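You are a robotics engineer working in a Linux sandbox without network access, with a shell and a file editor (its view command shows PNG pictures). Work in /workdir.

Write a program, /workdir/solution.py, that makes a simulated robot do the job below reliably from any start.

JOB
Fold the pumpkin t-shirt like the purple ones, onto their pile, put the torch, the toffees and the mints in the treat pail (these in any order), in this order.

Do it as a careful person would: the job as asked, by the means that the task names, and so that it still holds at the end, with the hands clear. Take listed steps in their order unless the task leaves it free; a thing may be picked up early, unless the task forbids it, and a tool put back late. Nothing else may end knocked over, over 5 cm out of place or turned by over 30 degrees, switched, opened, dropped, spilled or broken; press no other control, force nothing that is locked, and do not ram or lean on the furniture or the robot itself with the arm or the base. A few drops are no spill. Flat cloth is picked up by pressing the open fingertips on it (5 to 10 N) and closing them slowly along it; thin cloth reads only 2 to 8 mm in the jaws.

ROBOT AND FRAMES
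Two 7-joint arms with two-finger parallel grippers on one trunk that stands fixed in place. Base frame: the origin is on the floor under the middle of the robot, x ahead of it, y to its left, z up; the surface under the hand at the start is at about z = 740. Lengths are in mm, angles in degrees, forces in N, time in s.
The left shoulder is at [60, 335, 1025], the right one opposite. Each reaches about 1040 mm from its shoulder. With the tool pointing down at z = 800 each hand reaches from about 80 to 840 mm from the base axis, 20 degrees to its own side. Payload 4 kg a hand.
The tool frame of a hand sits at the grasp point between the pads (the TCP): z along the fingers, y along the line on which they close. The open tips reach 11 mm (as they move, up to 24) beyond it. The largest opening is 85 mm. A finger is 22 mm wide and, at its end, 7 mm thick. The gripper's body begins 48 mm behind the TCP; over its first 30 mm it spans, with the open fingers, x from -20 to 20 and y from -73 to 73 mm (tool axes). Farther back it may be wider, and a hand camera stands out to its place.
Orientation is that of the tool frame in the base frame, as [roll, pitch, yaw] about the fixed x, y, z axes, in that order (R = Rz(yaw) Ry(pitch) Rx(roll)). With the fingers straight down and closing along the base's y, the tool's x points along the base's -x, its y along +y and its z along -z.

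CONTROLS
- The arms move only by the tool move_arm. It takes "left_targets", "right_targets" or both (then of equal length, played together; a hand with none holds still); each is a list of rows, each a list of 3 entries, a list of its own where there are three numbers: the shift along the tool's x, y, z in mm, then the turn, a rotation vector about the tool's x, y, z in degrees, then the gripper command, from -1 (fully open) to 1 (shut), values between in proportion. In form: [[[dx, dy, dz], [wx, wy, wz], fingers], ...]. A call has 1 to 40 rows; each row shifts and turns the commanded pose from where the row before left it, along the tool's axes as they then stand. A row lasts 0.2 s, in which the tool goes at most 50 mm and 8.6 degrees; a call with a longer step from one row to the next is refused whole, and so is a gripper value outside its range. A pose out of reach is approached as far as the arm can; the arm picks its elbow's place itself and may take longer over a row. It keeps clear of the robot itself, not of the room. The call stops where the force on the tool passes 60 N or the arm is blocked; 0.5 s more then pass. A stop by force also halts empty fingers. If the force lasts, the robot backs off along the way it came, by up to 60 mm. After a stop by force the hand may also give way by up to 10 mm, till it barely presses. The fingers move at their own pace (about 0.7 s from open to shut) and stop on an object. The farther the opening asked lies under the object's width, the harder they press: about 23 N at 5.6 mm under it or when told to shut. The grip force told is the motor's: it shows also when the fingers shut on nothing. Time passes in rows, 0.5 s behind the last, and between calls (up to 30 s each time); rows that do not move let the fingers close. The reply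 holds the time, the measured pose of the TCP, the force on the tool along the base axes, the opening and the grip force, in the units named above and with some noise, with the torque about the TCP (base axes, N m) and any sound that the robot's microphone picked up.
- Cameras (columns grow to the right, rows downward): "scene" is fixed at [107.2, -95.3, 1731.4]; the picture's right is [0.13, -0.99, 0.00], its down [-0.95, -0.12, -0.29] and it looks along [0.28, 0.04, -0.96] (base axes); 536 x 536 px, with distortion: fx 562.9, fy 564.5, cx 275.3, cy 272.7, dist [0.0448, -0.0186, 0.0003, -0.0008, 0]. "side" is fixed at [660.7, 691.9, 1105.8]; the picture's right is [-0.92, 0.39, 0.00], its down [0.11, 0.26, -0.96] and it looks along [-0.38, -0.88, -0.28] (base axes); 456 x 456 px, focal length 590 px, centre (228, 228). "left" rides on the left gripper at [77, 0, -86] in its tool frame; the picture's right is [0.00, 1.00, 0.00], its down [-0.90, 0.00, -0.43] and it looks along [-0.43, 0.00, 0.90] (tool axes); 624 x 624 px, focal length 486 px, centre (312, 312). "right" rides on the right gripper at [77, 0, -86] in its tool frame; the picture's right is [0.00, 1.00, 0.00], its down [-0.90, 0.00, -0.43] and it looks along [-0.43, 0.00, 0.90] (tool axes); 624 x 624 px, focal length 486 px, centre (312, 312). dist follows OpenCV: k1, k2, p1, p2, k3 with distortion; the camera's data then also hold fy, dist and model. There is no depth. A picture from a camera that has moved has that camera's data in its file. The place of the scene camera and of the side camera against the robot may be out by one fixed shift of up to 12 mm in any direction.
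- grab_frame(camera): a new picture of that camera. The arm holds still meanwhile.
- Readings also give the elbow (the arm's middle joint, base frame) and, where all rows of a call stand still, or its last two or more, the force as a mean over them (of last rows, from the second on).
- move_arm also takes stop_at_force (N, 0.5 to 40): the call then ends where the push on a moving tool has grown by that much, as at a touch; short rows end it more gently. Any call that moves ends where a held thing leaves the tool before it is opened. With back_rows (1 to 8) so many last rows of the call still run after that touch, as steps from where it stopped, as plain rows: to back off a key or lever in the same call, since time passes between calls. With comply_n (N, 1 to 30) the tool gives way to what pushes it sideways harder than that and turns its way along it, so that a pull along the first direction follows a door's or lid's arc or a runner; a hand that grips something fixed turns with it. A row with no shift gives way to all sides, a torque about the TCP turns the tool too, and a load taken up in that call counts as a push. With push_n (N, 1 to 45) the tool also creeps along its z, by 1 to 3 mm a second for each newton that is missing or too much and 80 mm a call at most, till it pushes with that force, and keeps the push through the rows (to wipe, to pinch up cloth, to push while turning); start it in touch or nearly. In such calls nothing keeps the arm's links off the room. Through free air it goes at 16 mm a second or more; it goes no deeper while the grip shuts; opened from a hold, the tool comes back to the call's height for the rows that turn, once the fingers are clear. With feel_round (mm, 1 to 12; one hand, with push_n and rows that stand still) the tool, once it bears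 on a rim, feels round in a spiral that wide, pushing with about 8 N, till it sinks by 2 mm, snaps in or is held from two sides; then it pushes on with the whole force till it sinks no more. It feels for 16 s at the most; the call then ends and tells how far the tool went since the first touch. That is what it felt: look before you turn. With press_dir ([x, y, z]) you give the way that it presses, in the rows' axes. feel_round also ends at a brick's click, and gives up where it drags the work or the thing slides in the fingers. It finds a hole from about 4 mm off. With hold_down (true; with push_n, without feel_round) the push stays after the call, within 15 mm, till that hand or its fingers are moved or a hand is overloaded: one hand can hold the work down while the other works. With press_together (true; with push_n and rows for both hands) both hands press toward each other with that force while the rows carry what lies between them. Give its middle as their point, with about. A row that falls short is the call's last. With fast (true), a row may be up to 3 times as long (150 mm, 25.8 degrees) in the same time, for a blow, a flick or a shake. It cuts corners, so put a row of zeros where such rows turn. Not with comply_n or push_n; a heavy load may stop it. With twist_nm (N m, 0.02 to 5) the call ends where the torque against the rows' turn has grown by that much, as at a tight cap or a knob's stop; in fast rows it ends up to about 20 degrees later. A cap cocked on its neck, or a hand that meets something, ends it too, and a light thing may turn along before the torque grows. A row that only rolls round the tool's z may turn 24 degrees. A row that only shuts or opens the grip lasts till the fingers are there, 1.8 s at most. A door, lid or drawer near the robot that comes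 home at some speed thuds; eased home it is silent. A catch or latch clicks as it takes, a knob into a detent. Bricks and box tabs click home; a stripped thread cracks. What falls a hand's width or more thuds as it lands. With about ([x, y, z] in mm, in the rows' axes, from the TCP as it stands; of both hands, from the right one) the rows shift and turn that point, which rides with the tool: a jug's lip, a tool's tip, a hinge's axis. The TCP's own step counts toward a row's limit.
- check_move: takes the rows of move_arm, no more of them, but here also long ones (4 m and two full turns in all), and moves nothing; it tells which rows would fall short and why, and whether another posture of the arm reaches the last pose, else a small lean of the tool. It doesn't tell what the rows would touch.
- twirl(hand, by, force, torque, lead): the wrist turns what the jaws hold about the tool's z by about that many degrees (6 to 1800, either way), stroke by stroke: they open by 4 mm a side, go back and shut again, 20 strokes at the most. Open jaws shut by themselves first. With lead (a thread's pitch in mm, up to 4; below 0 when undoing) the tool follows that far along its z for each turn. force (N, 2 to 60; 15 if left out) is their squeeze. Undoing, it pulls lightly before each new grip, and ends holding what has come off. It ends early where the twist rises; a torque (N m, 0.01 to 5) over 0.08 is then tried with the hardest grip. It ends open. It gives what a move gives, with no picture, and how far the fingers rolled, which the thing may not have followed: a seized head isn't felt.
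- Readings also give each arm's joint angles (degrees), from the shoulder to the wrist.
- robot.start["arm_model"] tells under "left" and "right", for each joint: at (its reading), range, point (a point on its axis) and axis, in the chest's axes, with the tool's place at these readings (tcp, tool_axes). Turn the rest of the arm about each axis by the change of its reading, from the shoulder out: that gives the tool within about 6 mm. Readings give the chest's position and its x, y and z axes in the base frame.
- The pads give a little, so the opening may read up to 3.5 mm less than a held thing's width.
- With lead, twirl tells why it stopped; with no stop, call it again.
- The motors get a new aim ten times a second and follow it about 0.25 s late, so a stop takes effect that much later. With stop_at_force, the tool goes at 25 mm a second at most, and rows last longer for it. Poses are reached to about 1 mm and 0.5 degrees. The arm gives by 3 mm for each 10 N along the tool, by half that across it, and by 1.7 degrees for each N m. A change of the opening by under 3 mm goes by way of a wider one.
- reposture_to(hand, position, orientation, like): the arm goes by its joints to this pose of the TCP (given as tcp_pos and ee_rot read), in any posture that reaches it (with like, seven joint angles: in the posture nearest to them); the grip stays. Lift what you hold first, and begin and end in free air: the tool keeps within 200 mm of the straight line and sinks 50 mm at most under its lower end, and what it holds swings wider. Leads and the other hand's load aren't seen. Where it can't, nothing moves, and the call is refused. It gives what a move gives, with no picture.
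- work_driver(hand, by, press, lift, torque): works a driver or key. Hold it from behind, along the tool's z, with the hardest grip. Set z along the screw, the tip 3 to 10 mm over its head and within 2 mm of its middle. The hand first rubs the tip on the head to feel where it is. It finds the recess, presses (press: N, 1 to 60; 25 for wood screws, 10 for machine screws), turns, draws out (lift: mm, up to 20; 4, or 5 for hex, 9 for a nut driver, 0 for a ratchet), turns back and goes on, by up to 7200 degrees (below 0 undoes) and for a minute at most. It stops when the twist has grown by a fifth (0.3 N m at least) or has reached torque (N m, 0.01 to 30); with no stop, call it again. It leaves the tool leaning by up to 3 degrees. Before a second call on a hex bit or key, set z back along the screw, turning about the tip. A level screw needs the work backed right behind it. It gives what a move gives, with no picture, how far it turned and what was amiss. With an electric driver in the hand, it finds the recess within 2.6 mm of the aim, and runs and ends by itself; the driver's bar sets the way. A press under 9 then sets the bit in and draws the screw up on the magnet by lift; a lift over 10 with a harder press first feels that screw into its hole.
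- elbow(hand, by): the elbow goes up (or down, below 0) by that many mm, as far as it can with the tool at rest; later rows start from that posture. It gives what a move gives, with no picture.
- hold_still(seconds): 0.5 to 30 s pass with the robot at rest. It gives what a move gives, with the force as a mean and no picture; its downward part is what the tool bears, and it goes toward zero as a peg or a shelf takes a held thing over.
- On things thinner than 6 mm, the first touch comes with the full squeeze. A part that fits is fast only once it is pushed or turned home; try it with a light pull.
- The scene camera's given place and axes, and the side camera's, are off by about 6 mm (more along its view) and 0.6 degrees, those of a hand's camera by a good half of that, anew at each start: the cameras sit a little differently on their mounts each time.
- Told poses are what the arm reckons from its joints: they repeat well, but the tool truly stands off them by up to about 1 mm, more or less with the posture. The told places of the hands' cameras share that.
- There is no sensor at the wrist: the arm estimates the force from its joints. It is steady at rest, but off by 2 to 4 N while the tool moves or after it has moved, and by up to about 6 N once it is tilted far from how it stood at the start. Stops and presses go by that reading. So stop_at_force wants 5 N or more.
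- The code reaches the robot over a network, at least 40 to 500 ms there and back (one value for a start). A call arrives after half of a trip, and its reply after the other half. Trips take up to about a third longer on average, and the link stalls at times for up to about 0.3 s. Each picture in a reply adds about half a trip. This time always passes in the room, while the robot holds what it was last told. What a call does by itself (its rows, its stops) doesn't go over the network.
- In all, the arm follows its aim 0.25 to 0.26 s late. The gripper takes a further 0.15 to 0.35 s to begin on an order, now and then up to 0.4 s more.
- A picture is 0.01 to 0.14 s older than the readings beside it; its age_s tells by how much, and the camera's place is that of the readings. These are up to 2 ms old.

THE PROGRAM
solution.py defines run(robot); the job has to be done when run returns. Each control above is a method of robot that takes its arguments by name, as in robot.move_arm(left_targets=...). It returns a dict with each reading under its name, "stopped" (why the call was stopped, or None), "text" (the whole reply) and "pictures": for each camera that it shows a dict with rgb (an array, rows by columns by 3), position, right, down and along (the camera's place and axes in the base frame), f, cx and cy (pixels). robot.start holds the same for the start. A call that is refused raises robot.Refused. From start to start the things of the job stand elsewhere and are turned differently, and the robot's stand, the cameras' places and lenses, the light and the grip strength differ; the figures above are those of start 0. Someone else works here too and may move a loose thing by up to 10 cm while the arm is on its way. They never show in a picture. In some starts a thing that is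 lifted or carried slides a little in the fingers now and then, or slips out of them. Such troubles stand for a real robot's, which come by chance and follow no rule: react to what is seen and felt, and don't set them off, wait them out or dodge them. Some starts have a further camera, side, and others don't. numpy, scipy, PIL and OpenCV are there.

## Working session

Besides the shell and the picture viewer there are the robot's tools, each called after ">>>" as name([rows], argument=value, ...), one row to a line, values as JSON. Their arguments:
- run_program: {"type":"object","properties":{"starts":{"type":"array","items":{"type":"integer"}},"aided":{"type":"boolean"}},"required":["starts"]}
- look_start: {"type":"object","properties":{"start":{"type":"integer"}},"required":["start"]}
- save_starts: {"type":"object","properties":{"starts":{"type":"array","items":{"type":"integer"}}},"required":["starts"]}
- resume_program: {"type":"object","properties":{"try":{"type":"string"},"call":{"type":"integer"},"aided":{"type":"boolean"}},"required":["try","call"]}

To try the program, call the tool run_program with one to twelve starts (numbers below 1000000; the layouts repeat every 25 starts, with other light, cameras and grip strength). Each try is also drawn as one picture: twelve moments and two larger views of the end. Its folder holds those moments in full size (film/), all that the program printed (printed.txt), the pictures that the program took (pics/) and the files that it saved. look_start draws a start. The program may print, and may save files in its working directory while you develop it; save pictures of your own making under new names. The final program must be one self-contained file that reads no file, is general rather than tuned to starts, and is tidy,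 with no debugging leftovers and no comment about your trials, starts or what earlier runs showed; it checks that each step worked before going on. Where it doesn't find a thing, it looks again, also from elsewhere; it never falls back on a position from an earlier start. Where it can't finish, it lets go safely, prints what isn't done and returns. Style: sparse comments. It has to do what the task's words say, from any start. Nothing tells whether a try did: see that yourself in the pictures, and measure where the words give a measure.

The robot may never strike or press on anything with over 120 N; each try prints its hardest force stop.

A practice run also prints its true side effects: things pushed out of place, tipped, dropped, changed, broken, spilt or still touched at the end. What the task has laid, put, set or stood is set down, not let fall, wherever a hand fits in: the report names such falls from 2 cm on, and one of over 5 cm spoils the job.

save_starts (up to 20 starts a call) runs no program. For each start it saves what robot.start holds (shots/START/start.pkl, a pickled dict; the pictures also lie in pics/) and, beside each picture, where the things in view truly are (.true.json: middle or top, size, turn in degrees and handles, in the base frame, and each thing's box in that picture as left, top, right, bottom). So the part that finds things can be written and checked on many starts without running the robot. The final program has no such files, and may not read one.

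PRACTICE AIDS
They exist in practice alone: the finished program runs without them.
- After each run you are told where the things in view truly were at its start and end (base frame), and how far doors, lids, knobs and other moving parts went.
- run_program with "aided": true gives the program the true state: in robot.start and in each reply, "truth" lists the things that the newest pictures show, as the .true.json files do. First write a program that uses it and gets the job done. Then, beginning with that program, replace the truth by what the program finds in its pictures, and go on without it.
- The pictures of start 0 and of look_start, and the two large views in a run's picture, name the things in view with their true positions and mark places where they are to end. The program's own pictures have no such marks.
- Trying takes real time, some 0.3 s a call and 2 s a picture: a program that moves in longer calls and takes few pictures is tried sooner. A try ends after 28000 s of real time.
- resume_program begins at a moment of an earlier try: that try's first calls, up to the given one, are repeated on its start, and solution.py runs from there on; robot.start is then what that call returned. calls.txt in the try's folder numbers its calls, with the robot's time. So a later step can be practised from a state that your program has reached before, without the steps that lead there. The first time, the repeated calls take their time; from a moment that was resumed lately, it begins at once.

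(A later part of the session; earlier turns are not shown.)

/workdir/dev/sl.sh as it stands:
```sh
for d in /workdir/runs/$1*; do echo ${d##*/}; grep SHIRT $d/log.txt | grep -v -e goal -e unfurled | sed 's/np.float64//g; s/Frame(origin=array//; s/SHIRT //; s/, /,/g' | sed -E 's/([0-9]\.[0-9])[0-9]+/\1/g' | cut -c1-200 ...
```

```bash
cd /workdir; sh dev/sl.sh 028 | grep -v "^u[1-9][0-9]" | cut -c1-130; for s in 1952 2093; do grep -E "SHORT|REFUSED|travel<pinch" runs/028_start$s/log.txt | head -6 | cut -c1-300; done
```

```text
028_start1805
u8.0 A142 [ 452. -131.] a-3.3 L-3..447 W203,-240 [[139,202,190,152,157,157],[-146,-232,-217,-155,-157,-157]]
u5.0 A144 [ 443. -145.] a-0.3 L-2..446 W208,-247 [[137,207,177,154,154,150],[-155,-241,-221,-160,-159,-160]]
one [86. 91.] [ 443. -145.] a-0.3 L6..459 W206,-89 [[121,206,179,151,149,146],[-70,-74,-77,-83,-86,-88]]
sides [ 443. -145.] a-0.3 L9..463 W111,-83 [[108,110,98,97,95,91],[-68,-73,-75,-80,-82,-80]]
packet [ 775. -134.] a2.7 213x196 f0.9 purple 0 None
packet [ 664. -134.] a-1.9 219x192 f0.9 purple 0 None
packet [-0. -2.] a5.6 214x199 f0.9 purple 101 43.0
neat True ([ 652.3,-831.3]),angle=(0.3))
028_start1849
u7.7 A141 [340.  28.] a-2.2 L-2..446 W213,-223 [[146,212,180,160,157,154],[-165,-213,-178,-155,-157,-157]]
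one [74. 74.] [340.  28.] a-2.2 L-0..448 W213,-110 [[145,212,181,159,156,152],[-110,-106,-103,-103,-104,-103]]
sides [340.  28.] a-2.2 L1..453 W97,-109 [[93,93,91,88,83,78],[-109,-105,-101,-100,-100,-97]]
packet [675.   7.] a-4.9 228x215 f0.8 purple 0 None
packet [477.   7.] a-2.9 228x208 f0.8 purple 0 None
packet [18. 42.] a22.5 223x312 f0.6 purple 5674 -83.0
neat False ([ 453. ,-531.9]),angle=(-0.2))
028_start1856
u7.4 A142 [357.  64.] a-1.0 L-1..449 W198,-243 [[140,193,171,154,155,153],[-144,-238,-215,-158,-158,-160]]
one [80. 80.] [357.  64.] a-1.0 L6..458 W196,-95 [[123,195,171,149,147,145],[-80,-82,-87,-91,-94,-94]]
sides [357.  64.] a-1.0 L13..463 W82,-90 [[65,81,81,81,79,77],[-76,-80,-86,-89,-90,-86]]
sides [357.  64.] a-1.0 L7..454 W85,-89 [[77,85,83,83,80,78],[-83,-83,-85,-88,-88,-85]]
sides [357.  64.] a-1.0 L-3..441 W84,-88 [[79,84,82,84,81,79],[-84,-84,-86,-88,-87,-82]]
packet [692.  54.] a0.7 221x185 f0.8 purple 0 None
packet [537.  43.] a1.8 217x181 f0.9 purple 0 None
packet [565.  42.] a-0.9 227x183 f0.9 purple 0 None
packet [ 5. 12.] a-6.0 222x191 f0.9 purple 3131 -97.0
packet [ 7. -7.] a-3.0 223x198 f0.9 purple 181 -96.0
neat True ([ 554.1,-333.8]),angle=(-0.6))
028_start1895
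u9.3 A143 [348. -65.] a2.0 L-0..451 W231,-240 [[140,221,209,152,147,153],[-148,-237,-216,-159,-157,-156]]
u5.8 A144 [347. -60.] a2.1 L-1..441 W241,-242 [[145,228,218,154,151,152],[-152,-238,-217,-159,-159,-159]]
one [76. 81.] [347. -60.] a2.1 L1..451 W241,-101 [[144,227,218,155,150,148],[-81,-84,-86,-88,-91,-96]]
sides [347. -60.] a2.1 L5..458 W83,-87 [[80,83,79,80,78,75],[-79,-82,-84,-86,-86,-87]]
sides [347. -60.] a2.1 L-11..437 W88,-84 [[85,88,84,86,84,77],[-80,-79,-81,-82,-84,-84]]
sides [347. -60.] a2.1 L-18..420 W89,-82 [[86,88,87,89,87,81],[-76,-78,-80,-81,-81,-79]]
packet [671. -46.] a0.0 232x193 f0.9 purple 0 None
packet [489. -59.] a1.5 225x189 f0.9 purple 0 None
packet [489. -59.] a1.5 225x189 f0.9 purple 0 None
packet [489. -59.] a1.5 226x190 f0.9 purple 0 None
packet [489. -59.] a1.5 226x189 f0.9 purple 0 None
packet [491. -59.] a1.5 227x190 f0.9 purple 0 None
028_start1916
u2.6 A146 [394.  81.] a3.4 L-2..448 W218,-242 [[146,213,181,157,154,152],[-149,-242,-219,-167,-167,-167]]
one [88. 83.] [394.  81.] a3.4 L1..454 W218,-87 [[142,215,182,155,150,147],[-83,-84,-83,-87,-86,-87]]
sides [394.  81.] a3.4 L5..456 W106,-83 [[106,101,93,94,93,86],[-82,-82,-80,-83,-80,-79]]
sides [394.  81.] a3.4 L-10..441 W107,-83 [[106,102,95,95,94,86],[-83,-82,-80,-82,-80,-80]]
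sides [394.  81.] a3.4 L-29..424 W106,-84 [[105,101,97,98,96,88],[-84,-80,-79,-80,-77,-76]]
packet [716. 109.] a3.7 230x188 f0.9 purple 0 None
packet [598.  97.] a-6.3 227x185 f0.9 purple 0 None
packet [ 1. 18.] a2.1 220x201 f0.8 purple 1045 -86.0
packet [4. 1.] a-2.1 213x214 f0.8 purple 362 -13.0
neat False ([ 600.2,-287.4]),angle=(0.2))
028_start1933
u6.6 A143 [344.   4.] a-0.6 L-0..447 W197,-246 [[147,194,170,154,150,147],[-152,-238,-222,-163,-161,-158]]
one [80. 77.] [344.   4.] a-0.6 L2..451 W197,-96 [[140,195,170,152,148,145],[-86,-88,-91,-95,-95,-91]]
sides [344.   4.] a-0.6 L2..455 W86,-92 [[75,86,82,81,78,76],[-86,-87,-90,-92,-89,-82]]
sides [344.   4.] a-0.6 L-7..441 W87,-93 [[82,86,85,84,79,76],[-91,-92,-90,-92,-88,-80]]
sides [344.   4.] a-0.6 L-18..432 W88,-94 [[84,87,87,88,84,81],[-92,-92,-88,-88,-84,-74]]
packet [672.   3.] a-1.9 231x193 f0.8 purple 0 None
packet [467.   2.] a-2.7 227x189 f0.8 purple 0 None
packet [17. 67.] a26.3 211x303 f0.7 purple 6189 -83.0
neat False ([ 450. ,-433.6]),angle=(2.7))
028_start1952
028_start1986
one [74. 92.] [348. -49.] a-0.8 L-7..444 W212,-115 [[142,209,180,158,153,150],[-62,-71,-79,-88,-94,-109]]
sides [348. -49.] a-0.8 L-2..449 W117,-104 [[109,110,103,96,82,74],[-60,-70,-77,-83,-85,-95]]
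sides [348. -49.] a-0.8 L-13..435 W124,-104 [[122,117,106,101,88,76],[-66,-71,-78,-85,-88,-101]]
packet [679. -57.] a-3.9 224x211 f0.8 purple 0 None
packet [468. -57.] a-4.2 224x208 f0.8 purple 0 None
packet [4. 3.] a1.2 208x221 f0.8 purple 1047 -36.0
neat False ([ 454.4,-733.5]),angle=(-0.8))
028_start2003
u8.0 A142 [356. 147.] a0.8 L-0..449 W196,-239 [[148,191,167,150,151,148],[-141,-220,-219,-160,-161,-162]]
u5.6 A143 [358. 149.] a1.3 L-0..449 W200,-241 [[148,197,171,155,152,153],[-145,-228,-218,-159,-160,-160]]
one [87. 85.] [358. 149.] a1.3 L2..459 W199,-88 [[144,197,172,155,152,152],[-72,-78,-84,-86,-88,-87]]
sides [358. 149.] a1.3 L4..461 W90,-84 [[87,90,87,87,87,83],[-71,-77,-82,-84,-82,-78]]
sides [358. 149.] a1.3 L-1..450 W88,-86 [[86,88,85,86,87,82],[-73,-80,-85,-85,-83,-79]]
sides [358. 149.] a1.3 L-7..436 W90,-86 [[84,85,85,88,89,86],[-78,-83,-86,-85,-82,-75]]
packet [683. 159.] a2.2 219x180 f0.9 purple 0 None
packet [546. 148.] a-0.7 222x178 f0.9 purple 0 None
packet [ 4. -4.] a-2.2 225x186 f0.8 purple 245 77.0
neat True ([ 549.9,-236.2]),angle=(2.1))
028_start2037
u8.6 A145 [ 340. -105.] a1.6 L-0..451 W231,-241 [[134,219,207,149,149,151],[-152,-239,-214,-160,-160,-161]]
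one [80. 78.] [ 340. -105.] a1.6 L7..461 W232,-95 [[118,210,215,147,142,140],[-83,-86,-89,-90,-91,-95]]
sides [ 340. -105.] a1.6 L10..467 W80,-88 [[64,74,71,71,75,79],[-83,-85,-87,-87,-84,-83]]
sides [ 340. -105.] a1.6 L4..452 W82,-89 [[68,74,73,75,76,81],[-86,-87,-87,-86,-84,-79]]
packet [673. -91.] a5.2 206x183 f0.9 purple 0 None
packet [512. -94.] a0.4 208x184 f0.8 purple 0 None
packet [11. -3.] a-2.3 223x185 f0.8 purple 662 -44.0
neat True ([ 502.4,-536.2]),angle=(0.4))
028_start2059
u9.7 A140 [396.   7.] a-2.1 L-0..449 W201,-213 [[151,195,175,159,156,156],[-147,-212,-182,-156,-156,-156]]
one [76. 74.] [396.   7.] a-2.1 L2..452 W199,-113 [[144,195,174,155,151,149],[-112,-112,-107,-104,-100,-98]]
sides [396.   7.] a-2.1 L4..454 W79,-113 [[63,78,75,77,73,67],[-111,-111,-105,-101,-94,-87]]
packet [730. -13.] a-1.4 208x202 f0.9 purple 0 None
packet [616. -11.] a0.0 215x193 f0.9 purple 0 None
packet [ 8. -0.] a-0.2 214x211 f0.9 purple 187 -49.0
neat True ([ 604.1,-583.1]),angle=(0.2))
028_start2093
  REFUSED reposture_to it found no way there; nothing moved
#66 [98.7 149s] settle<travel<pinch<lay_by_sleeves l:[446,641,1166] y0 l[29,0] F[-1.3,-1.7,-1.2] g85.1 j[-84,13,-40,76,-12,74,48] 
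#67 [103.9 155s] travel<pinch<lay_by_sleeves SHORT l:[561,-134,915] y-31 l[18,-16] F[-3.3,19.5,3.6] g40.3 j[20,46,-45,75,45,50,-42] 
#68 [104.8 157s] rise<travel<pinch SHORT l:[560,-142,960] y-32 l[17,-12] F[-1.5,5.9,-6.8] g40.3 j[24,47,-46,64,44,64,-37] 
  REFUSED reposture_to it found no way there; nothing moved
#69 [104.8 157s] settle<travel<pinch<lay_by_sleeves l:[560,-142,960] y-32 l[17,-12] F[-1.5,5.9,-6.8] g40.3 j[24,47,-46,64,44,64,-37] 
  REFUSED reposture_to it found no way there; nothing moved
#76 [132.5 202s] settle<travel<pinch<lay_by_sleeves l:[449,641,1166] y-0 l[28,0] F[-1.1,2.0,1.2] g85.1 j[-97,19,-64,75,0,73,38] 
#77 [139.3 210s] travel<pinch<lay_by_sleeves SHORT l:[625,-248,922] y-33 l[17,-16] F[7.5,10.6,9.7] g39.6 j[36,64,-45,31,45,70,-26] 
#78 [140.5 212s] rise<travel<pinch SHORT l:[619,-249,954] y-33 l[18,-15] F[9.7,2.9,-2.3] g39.6 j[39,63,-44,28,45,74,-25] 
  REFUSED reposture_to it found no way there; nothing moved
#79 [140.5 212s] settle<travel<pinch<lay_by_sleeves l:[619,-249,954] y-33 l[18,-15] F[9.7,2.9,-2.3] g39.6 j[39,63,-44,28,45,74,-25] 
```

```bash
cd /workdir; ls dev; cat dev/p4_shirt.py
```

```text
al.py
cl.py
dbg.py
dry.py
e1.py
e10.py
e11.py
e12.py
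e13.py
e14.py
e15.py
e16.py
e17.py
e18.py
e19.py
e2.py
e20.py
e21.py
e3.py
e4.py
e5.py
e6.py
e7.py
e8.py
e9.py
ecommon.py
glog.py
lib0.py
mk.sh
mont.py
old_p1.py
old_p4a.py
old_p4b.py
old_p4c.py
ortho.py
p0_head.py
p1_motion.py
p2_vision.py
p3_room.py
p4_shirt.py
p5_run.py
pk.py
rows.py
sheet.py
sl.sh
t_cal.py
t_col.py
t_dry.py
t_find.py
t_fit.py
t_gate.py
t_heap.py
t_plan.py
t_rim.py
t_seg.py
t_sh.py
t_top.py
t_top2.py
t_z.py
view.py
# ---------------------------------------------------------------- the shirt's outline

# A flat shirt: how far its top edge lies behind the collar's peaks, by distance from its middle.
TOP_EDGE = ([0, 25, 42, 52, 68, 90, 130], [13, 11, 4, -1, 13, 24, 41])
FLAT_AREA, FLAT_LENGTH = 149000.0, 447.0
FOLDED = vec(229, 189)
CLOTH, PILE_TOP = TABLE + 2.0, TABLE + PILE_HEIGHT
# The height of the hand that draws the folded shirt, by the way it has still to go.
ALONG_TABLE = ([0, 15], [12, 22])
ONTO_PILE = ([0, 15, 55, 110, 200, 300], [55, 67, 102, 122, 122, 22])
Packet = namedtuple("Packet", "frame size cloth")


def cuff_of(outline):
    """A frame on the heap's clearest cuff, a straight stretch between two sharp corners."""
    found = []
    for angle in range(0, 360, 2):
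        frame = Frame(outline[0], angle)
        o = frame.local(outline)
        edge, band = (o[o[:, 1] < o[:, 1].min() + depth, 0] for depth in (8, 24))
        length = 2 * len(np.unique(edge // 2))
        found.append((min(length, 90) - 2 * (np.ptp(band) - length), Frame(frame.world(edge.min(), o[:, 1].min() + 2), angle)))
    return max(found, key=lambda f: f[0])[1]


def edge_at(o, across, toward):
    """The outline's point at this second coordinate, on the edge that faces `toward`."""
    return furthest(o[abs(o[:, 1] - across) < 2.5], toward)


def side_between(o, first, last, side):
    """How far the outline reaches to this side between two first coordinates."""
    return furthest(o[(o[:, 0] > first) & (o[:, 0] < last)], side * 90)[1]


def collar_of(outline):
    """A frame at the collar of a shirt laid out away from the robot, with its first axis toward the hem."""
    frame = Frame(outline.mean(0), 0.0)
    for _ in range(3):
        o = frame.local(outline)
        along = o[:, 0].max() - np.arange(50, 155, 5)
        slope, offset = np.polyfit(along, [side_between(o, s - 2, s + 2, 1) + side_between(o, s - 2, s + 2, -1) for s in along], 1) / 2
        frame = Frame(frame.world(0, offset), np.clip(frame.angle + math.degrees(math.atan(slope)), -35, 35))
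    o = frame.local(outline)
    peaks = np.array([furthest(o, 180 + side * 13) for side in (1, -1)])
    plain = 55 < norm(peaks[0] - peaks[1]) < 125 and abs(peaks[:, 1].mean()) < 50
    collar = peaks.mean(0) if plain else vec(o[:, 0].min(), 0)
    hem = np.mean([furthest(o, side * 45) for side in (1, -1)], 0)
    return Frame(frame.world(collar), frame.angle + heading(hem - collar))


def hem_corners(o):
    return [furthest(o, side * 48) for side in (1, -1)]


def unevenness(frame, cloth):
    """How much the shirt's outline differs from that of one that lies flat and face down."""
    o = frame.local(cloth.outline)
    across = np.arange(-120, 121, 4)
    top = np.array([o[abs(o[:, 1] - t) < 2, 0].min(initial=200.0) for t in across]) - np.interp(abs(across), *TOP_EDGE)
    shoulders = np.std(top - np.polyfit(across, top, 1)[0] * across)
    sleeves = min(o[:, 1].max(), -o[:, 1].min())
    flaws = [(FLAT_AREA - cloth.area) / 1000, 2 * (shoulders - 4), (200 - sleeves) / 3, (FLAT_LENGTH - 7 - o[:, 0].max()) / 2,
             (290 - norm(np.subtract(*hem_corners(o)))) / 2, (cloth.printed - 150) / 10]
    return sum(max(flaw, 0.0) for flaw in flaws)


def packet_of(cloth):
    middle, _, angle = cv2.minAreaRect(cloth.outline.astype(np.float32))
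    frame = Frame(vec(middle), wrap(angle, 90))
    return Packet(frame, np.ptp(frame.local(cloth.outline), axis=0), cloth)


# ---------------------------------------------------------------- folding

def pinch_pose(hand, point, yaw, tilt=0.0, z=CLOTH):
    """A pose that puts both fingertips on the point: it leans only across the closing line."""
    for turn in (0, 12, -12, 24, -24, 36, -36):
        try:
            return within_reach(hand, pose(vec(point, z), yaw + turn, unit(yaw + turn) * tilt), yaw + turn, 55.0)
        except Failed:
            continue
    raise Failed(f"the {hand} hand cannot reach the shirt")


class Shirt:
    """Spreads the shirt face down with its collar at `area`, folds it and draws it onto the pile."""

    def __init__(self, room, area):
        self.room, self.body = room, room.body
        self.x, self.y = area

    def look(self, z=CLOTH):
        """Looks down on the work area with both hands' cameras."""
        body, centre, cloth = self.body, vec(self.x + 220, self.y), None
        body.rise(HANDS, OVERHEAD)
        for height in (480, 540, 560):
            body.travel({h: look_pose(h, centre + (0, SIDE[h] * 110), height, -SIDE[h] * 90) for h in HANDS})
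            cloth = cloth_in([body.picture(h) for h in HANDS], centre, z)
            if cloth and (abs(cloth.outline - centre) < (0.58 * height, 330)).all():
                break
            if cloth:
                centre = (cloth.outline.min(0) + cloth.outline.max(0)) / 2
        if not cloth:
            raise Failed("the shirt is not in view")
        return cloth

    def look_at(self, place, z):
        self.room.use("right")
        self.body.rise(["right"], OVERHEAD)
        self.body.travel({"right": look_pose("right", place, 430, above=5)})
        return cloth_in([self.body.picture("right")], place, z, 260)

    def pinch(self, at, middle, opening, in_turn=False, tries=4):
        """Presses the open fingertips on the cloth and shuts them along it; an empty hand tries again nearer the middle."""
        body = self.body
        hover = {h: within_reach(h, p.but(tip=vec(p.tip[:2], OVERHEAD), gap=opening)) for h, p in at.items()}
        for goals in [{h: p} for h, p in hover.items()] if in_turn else [hover]:
            body.travel(goals)
        empty = list(at)
        for again in range(tries):
            wide = opening + 4 * again
            spots = {h: at[h].but(gap=wide).moved(3.5 * again * unit(heading(middle - at[h].tip[:2])), 0) for h in empty}

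            def pressed(gap):
                corners = {h: 7 * unit(norm(p.lean))[1] + 4 * (1 - unit(norm(p.lean))[0]) for h, p in spots.items()}
                return {h: p.but(gap=gap).moved(0, 0, corners[h] - 4.6 - again + tip_reach(gap) - TIP) for h, p in spots.items()}
            over, near = ({h: p.moved(0, 0, z) for h, p in spots.items()} for z in (30 if again else 60, 8))
            if body.move(over, near, {**pressed(wide), "rows": 2}, pressed(0.0), pressed(0.0)):
                empty = [h for h in empty if not 1.75 < body.gap(h) < 25.0]
            if not empty:
                return True
            body.move({h: body.aim[h].moved(0, 0, 10) for h in empty})
            body.open(empty, wide)
        self.release(list(at), opening)
        return False

    def release(self, hands, gap, back=0.0):
        body = self.body
        body.open(hands, gap)
        away = {h: body.aim[h].but(tip=body.aim[h].tip - back * body.aim[h].axis()) for h in hands}
        body.move(away, {h: within_reach(h, p.moved(0, 0, 80)) for h, p in away.items()})

    def heap_grips(self):
        """Finds the heap, and the tips of the two sleeves that stick out of it."""
        room = self.room
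        for _ in range(4):
            cloth = self.look_at(room.heap, CLOTH + 1) if room.heap is not None else None
            if not cloth:
                room.survey()
                continue
            before, room.heap = room.heap, (cloth.outline.min(0) + cloth.outline.max(0)) / 2
            if norm(room.heap - before) < 60:
                break
        else:
            raise Failed("the shirt cannot be found")
        cuff = cuff_of(cloth.outline)
        inward = cuff.angle + 90
        grips = [(cuff.world(21, 14), inward, 20.0, CLOTH + 0.5),
                 (furthest(cloth.outline, inward + 5) + 7 * unit(inward + 135), inward + 45, 0.0, CLOTH)]
        grips.sort(key=lambda grip: -grip[0] @ unit(115))
        return {h: pinch_pose(h, point, wrap(yaw, 180), tilt, z) for h, (point, yaw, tilt, z) in zip(HANDS, grips)}

    def lay(self, half, yaw, *stations):
        """Carries the hanging shirt through stations (ahead of the collar's place, height, lean), and lets go."""
        def both(ahead, z, lean):
            return {h: within_reach(h, pose((self.x + ahead, self.y + SIDE[h] * half, TABLE + z), -SIDE[h] * yaw,
                                            (lean, -SIDE[h] * yaw / 6)), 0) for h in HANDS}
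        lifted = {h: within_reach(h, self.body.aim[h].moved(0, 0, 80)) for h in HANDS}
        self.body.move(lifted, *(both(*station) for station in stations[:2]))
        self.body.move(*(both(*station) for station in stations[2:]))
        self.release(HANDS, 30.0)

    def lay_by_sleeves(self, at, middle, half):
        """Hangs the shirt from its sleeves, and draws it out over the table with the hem trailing."""
        if not self.pinch(at, middle, 40.0, in_turn=True):
            return False
        self.lay(half, 0, (125, 420, 30), (-20, 420, 20), (-10, 380, 20), (370, 80, 20), (390, 10, 10))
        return True

    def lay_by_hem(self, frame, outline):
        """Hangs the shirt from the corners of its hem, and turns it over while it lays it out."""
        o = frame.local(outline)
        spots = [frame.world(edge_at(o, corner[1] - side * 12, 0) - (7, 0)) for side, corner in zip((1, -1), hem_corners(o))]
        at = {h: pinch_pose(h, p, -SIDE[h] * 85, 12.0, CLOTH + 0.5) for h, p in zip(HANDS, spots[::-1])}
        if not self.pinch(at, outline.mean(0), 35.0):
            return False
        half = max(norm(self.body.aim["left"].tip - self.body.aim["right"].tip) / 2 + 10, 100.0)
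        self.lay(half, 85, (100, 465, 20), (-100, 465, 20), (-60, 390, 20), (60, 350, 20), (375, 65, 5), (436, 12, 0))
        return True

    def spread(self):
        """Hangs the shirt by its sleeves and by its hem in turn, until it lies flat and face down."""
        if not any(self.lay_by_sleeves(self.heap_grips(), self.room.heap, 205.0) for _ in range(3)):
            raise Failed("the shirt cannot be picked up")
        self.room.heap, hem_near = None, 1
        for turn in range(16):
            cloth = self.look()
            middle = cloth.outline.mean(0)
            frame = Frame(vec(cloth.outline[:, 0].max(), middle[1]), 180.0) if hem_near else collar_of(cloth.outline)
            o = frame.local(cloth.outline)
            if hem_near:
                hem = np.subtract(*hem_corners(o))
                if hem_near > 1 or 270 < norm(hem) < 335 and abs(hem[0]) < 110 and o[:, 0].max() > 280:
                    hem_near *= not self.lay_by_hem(frame, cloth.outline)
                    continue
            elif unevenness(frame, cloth) < 6.0 + 1.5 * turn:
                return frame, cloth.outline
            cuffs = [frame.world(furthest(o[o[:, 0] < 200], side * 105) + (3, -side * 6)) for side in (1, -1)]
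            at = {h: pinch_pose(h, p, wrap(frame.angle, 180)) for h, p in zip(HANDS, sorted(cuffs, key=lambda p: -p[1]))}
            hem_near += self.lay_by_sleeves(at, middle, np.clip(norm(np.subtract(*cuffs)) / 2 - 5, 100, 215))
        raise Failed("the shirt does not come to lie flat")

    def fold_side(self, frame, outline, side, hem_edge, top_edge):
        """One hand takes the hem's corner and the other the sleeve; both swing over the crease."""
        o = frame.local(outline)
        corner = edge_at(o, furthest(o, side * 45)[1] - side * 19, 0) - (5, 0)
        cuff = furthest(o[o[:, 0] < 200], side * 112) - (0, side * 4)
        crossed = side * frame.world(corner)[1] > 60
        far, near = HANDS[::side if crossed else -side]
        across = frame.angle - SIDE[near] * 90
        # For each hand: its spot, where it lets go, its yaw, its first lean and its last.
        parts = {far: (corner, 2 * hem_edge + 4 - side * corner[1], frame.angle, 15.0, 30 * unit(frame.angle + side * 90)),
                 near: (cuff, 2 * top_edge - 64 - 0.44 * side * cuff[1], across, 25.0 * crossed, 45 * unit(across))}
        at = {h: pinch_pose(h, frame.world(spot), yaw, tilt) for h, (spot, _, yaw, tilt, _) in parts.items() if side * spot[1] > 108}
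        if len(at) == 1:
            self.room.use(*at)
        if not at or not self.pinch(at, outline.mean(0), 30.0, in_turn=True):
            return
        legs = []
        for angle in range(30, 181, 30):
            legs.append({})
            for hand, p in at.items():
                (along, start), end, _, _, lean = parts[hand]
                flap = (side * start - 4 - min(end, 66)) / 2
                c, s = flap * unit(angle)
                tip = vec(frame.world(along, start - side * (4 + flap - c)), CLOTH + 2 + 0.6 * s + 14 * min(angle / 90, 1))
                legs[-1][hand] = within_reach(hand, p.but(tip=tip, lean=p.lean + (lean - p.lean) * angle / 180))
        self.body.move(*legs, step=30.0)
        self.release(list(at), 28.0, back=25.0)

    def fold_half(self, frame, outline, depth):
        """Swings the shoulders over onto the hem."""
        o = frame.local(outline)
        end = np.median([edge_at(o, t, 0)[0] for t in range(-60, 61, 20)])
        first = o[:, 0].min()
        top, hem = ([side_between(o, *part, SIDE[h]) for h in HANDS] for part in ((first + 30, first + 80), (end - 80, end - 20)))
        shift, crease = np.mean(hem) - np.mean(top), (end - 14) / 2
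        spots = {h: edge_at(o, np.mean(top) + SIDE[h] * 62, 180) + (depth, 0) for h in HANDS}
        at = {h: pinch_pose(h, frame.world(p), frame.angle - SIDE[h] * 100, 27.0, CLOTH + 2.5) for h, p in spots.items()}
        if not self.pinch(at, outline.mean(0), 24.0 + 1.5 * depth, tries=1):
            return
        legs = []
        for angle in (20, 45, 70, 95, 120, 145, 165, 180):
            legs.append({})
            for hand, (along, across) in spots.items():
                c, s = (crease - along) * unit(angle)
                tip = vec(frame.world(crease - c, across + (shift + SIDE[hand] * 3) * angle / 180),
                          CLOTH + 4 + 0.75 * s + 16 * min(angle / 90, 1))
                legs[-1][hand] = within_reach(hand, at[hand].but(tip=tip), frame.angle)
        self.body.move(*legs, step=40.0)
        self.release(HANDS, 26.0, back=25.0)

    def fold(self):
        """Folds both sides in and the top half over; returns where the folded shirt lies."""
        frame, outline = self.spread()
        edges = (97.0, 85.0)
        for side in (-1, 1):
            for _ in range(3):
                self.fold_side(frame, outline, side, *edges)
                outline = self.look(CLOTH + 2).outline
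                o = frame.local(outline)
                if max(side * o[:, 1]) < 125:
                    break
            edges = np.clip([175 + side_between(o, 340, 420, side), 167 + side_between(o, 60, 140, side)], 74, 96)
        if np.ptp(o[:, 1]) > 240:
            raise Failed("the sides of the shirt do not stay folded in")
        for depth in (9, 11, 13, 10, 15, 12):
            self.fold_half(frame, outline, depth)
            outline = self.look(CLOTH + 3).outline
            if np.ptp(frame.local(outline)[:, 0]) < 330:
                return outline.mean(0)
        raise Failed("the shirt does not stay folded in half")

    def tow(self, packet, goal, edge, level, heights, deep):
        """Draws the folded shirt to the goal by one edge; in a deep grip one fingertip pins it while the other scoops."""
        body, hand, opening = self.body, "right", 45.0
        here, there = (Frame(f.origin, f.angle + edge) for f in (packet.frame, goal))
        rim = edge_at(here.local(packet.cloth.outline), 0, 0)[0]
        way = azimuth(hand, there.origin)
        yaw = way + wrap(here.angle + 90 - way, 180)
        last = within_reach(hand, pose(vec(there.world(rim, 0), level + 30), yaw), yaw)
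        at = pinch_pose(hand, here.world(rim - 8, 0), yaw, last.lean @ unit(yaw), level + 4)
        at = at.but(lean=at.lean - 10 * unit(here.angle))

        def closed(gap):
            return at.opened(gap).moved(deep * (gap - opening) / 2 * unit(here.angle), 0)
        start, legs = closed(9).but(gap=0.0), []
        end = there.world(here.local(start.tip[:2]) + (12 * deep, 0))
        finish, span = start.but(tip=vec(end, level), yaw=start.yaw + there.angle - here.angle), norm(end - start.tip[:2])
        for rest in [max(span - 15, span / 2)] + [r for r in heights[0][::-1] if r < max(span - 20, 1)]:
            p = start.toward(finish, 1 - rest / span)
            legs.append({hand: within_reach(hand, p.but(tip=vec(p.tip[:2], TABLE + np.interp(rest, *heights))))})
        body.travel({hand: within_reach(hand, at.but(tip=vec(at.tip[:2], OVERHEAD), gap=opening))})
        body.move(*({hand: closed(opening).moved(0, 0, z), "rows": 2} for z in (30, 0)),
                  *({hand: closed(gap)} for gap in (37, 29, 21, 13)), {hand: start, "rows": 3})
        if 2.0 < body.gap(hand) < 30.0:
            body.move(*legs, step=20.0)
        body.move({hand: body.aim[hand].but(gap=30.0).moved(10 * deep * unit(there.angle), 0), "rows": 2})
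        self.release([hand], 30.0, back=25.0)

    def packet_near(self, place, level):
        for _ in range(4):
            cloth = self.look_at(place, level + 10)
            if not cloth:
                self.room.survey()
                place, self.room.heap = place if self.room.heap is None else self.room.heap, None
            elif norm(cloth.outline.mean(0) - place) < 70:
                return packet_of(cloth)
            else:
                place = cloth.outline.mean(0)
        raise Failed("the folded shirt cannot be found")

    short = 0.0

    def pile_up(self, place):
        """Draws the folded shirt in line with the pile, then sideways onto it; says whether it lies neatly there."""
        for _ in range(6):
            pile = self.room.locate("pile", "right")
            goal, packet = Frame(pile.place, wrap(pile.turn, 180)), self.packet_near(place, TABLE)
            ahead, aside = goal.local(packet.frame.origin)
            if aside > 300 and not -15 < ahead < 45:
                place = goal.world(15, aside)
                self.tow(packet, goal._replace(origin=place), 180 * (ahead > 0), TABLE, ALONG_TABLE, False)
                continue
            self.tow(packet, goal._replace(origin=goal.world(0, self.short)), -90, TABLE, ONTO_PILE, True)
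            place = self.body.aim["right"].tip[:2] + (0, 80)
            if norm(place - goal.origin) < 190:
                return self.square_up(place, goal)
        raise Failed("the shirt does not get onto the pile")

    def square_up(self, place, goal):
        """Corrects the folded shirt's place on the pile, whose top may have slid a little with it."""
        for again in range(3):
            packet = self.packet_near(place, PILE_TOP)
            slid = np.percentile(goal.local(packet.cloth.purple)[:, 1], 1) + 92 if len(packet.cloth.purple) > 400 else 0.0
            aim = Frame(goal.world(2, 0.7 * np.clip(slid, -25, 0)), goal.angle)
            off, place = aim.local(packet.frame.origin), aim.origin
            if abs(off).max() < 13 or again == 2 or abs(packet.size - FOLDED).max() > 60:
                break
            try:
                self.tow(packet, aim, round(heading(-off) / 90) * 90, PILE_TOP + 4, ONTO_PILE, True)
            except Failed:
                break
        o = aim.local(packet.cloth.outline)
        return abs(vec(o.max(0) - FOLDED / 2, o.min(0) + FOLDED / 2, packet.size - FOLDED)).max() <= 25
```

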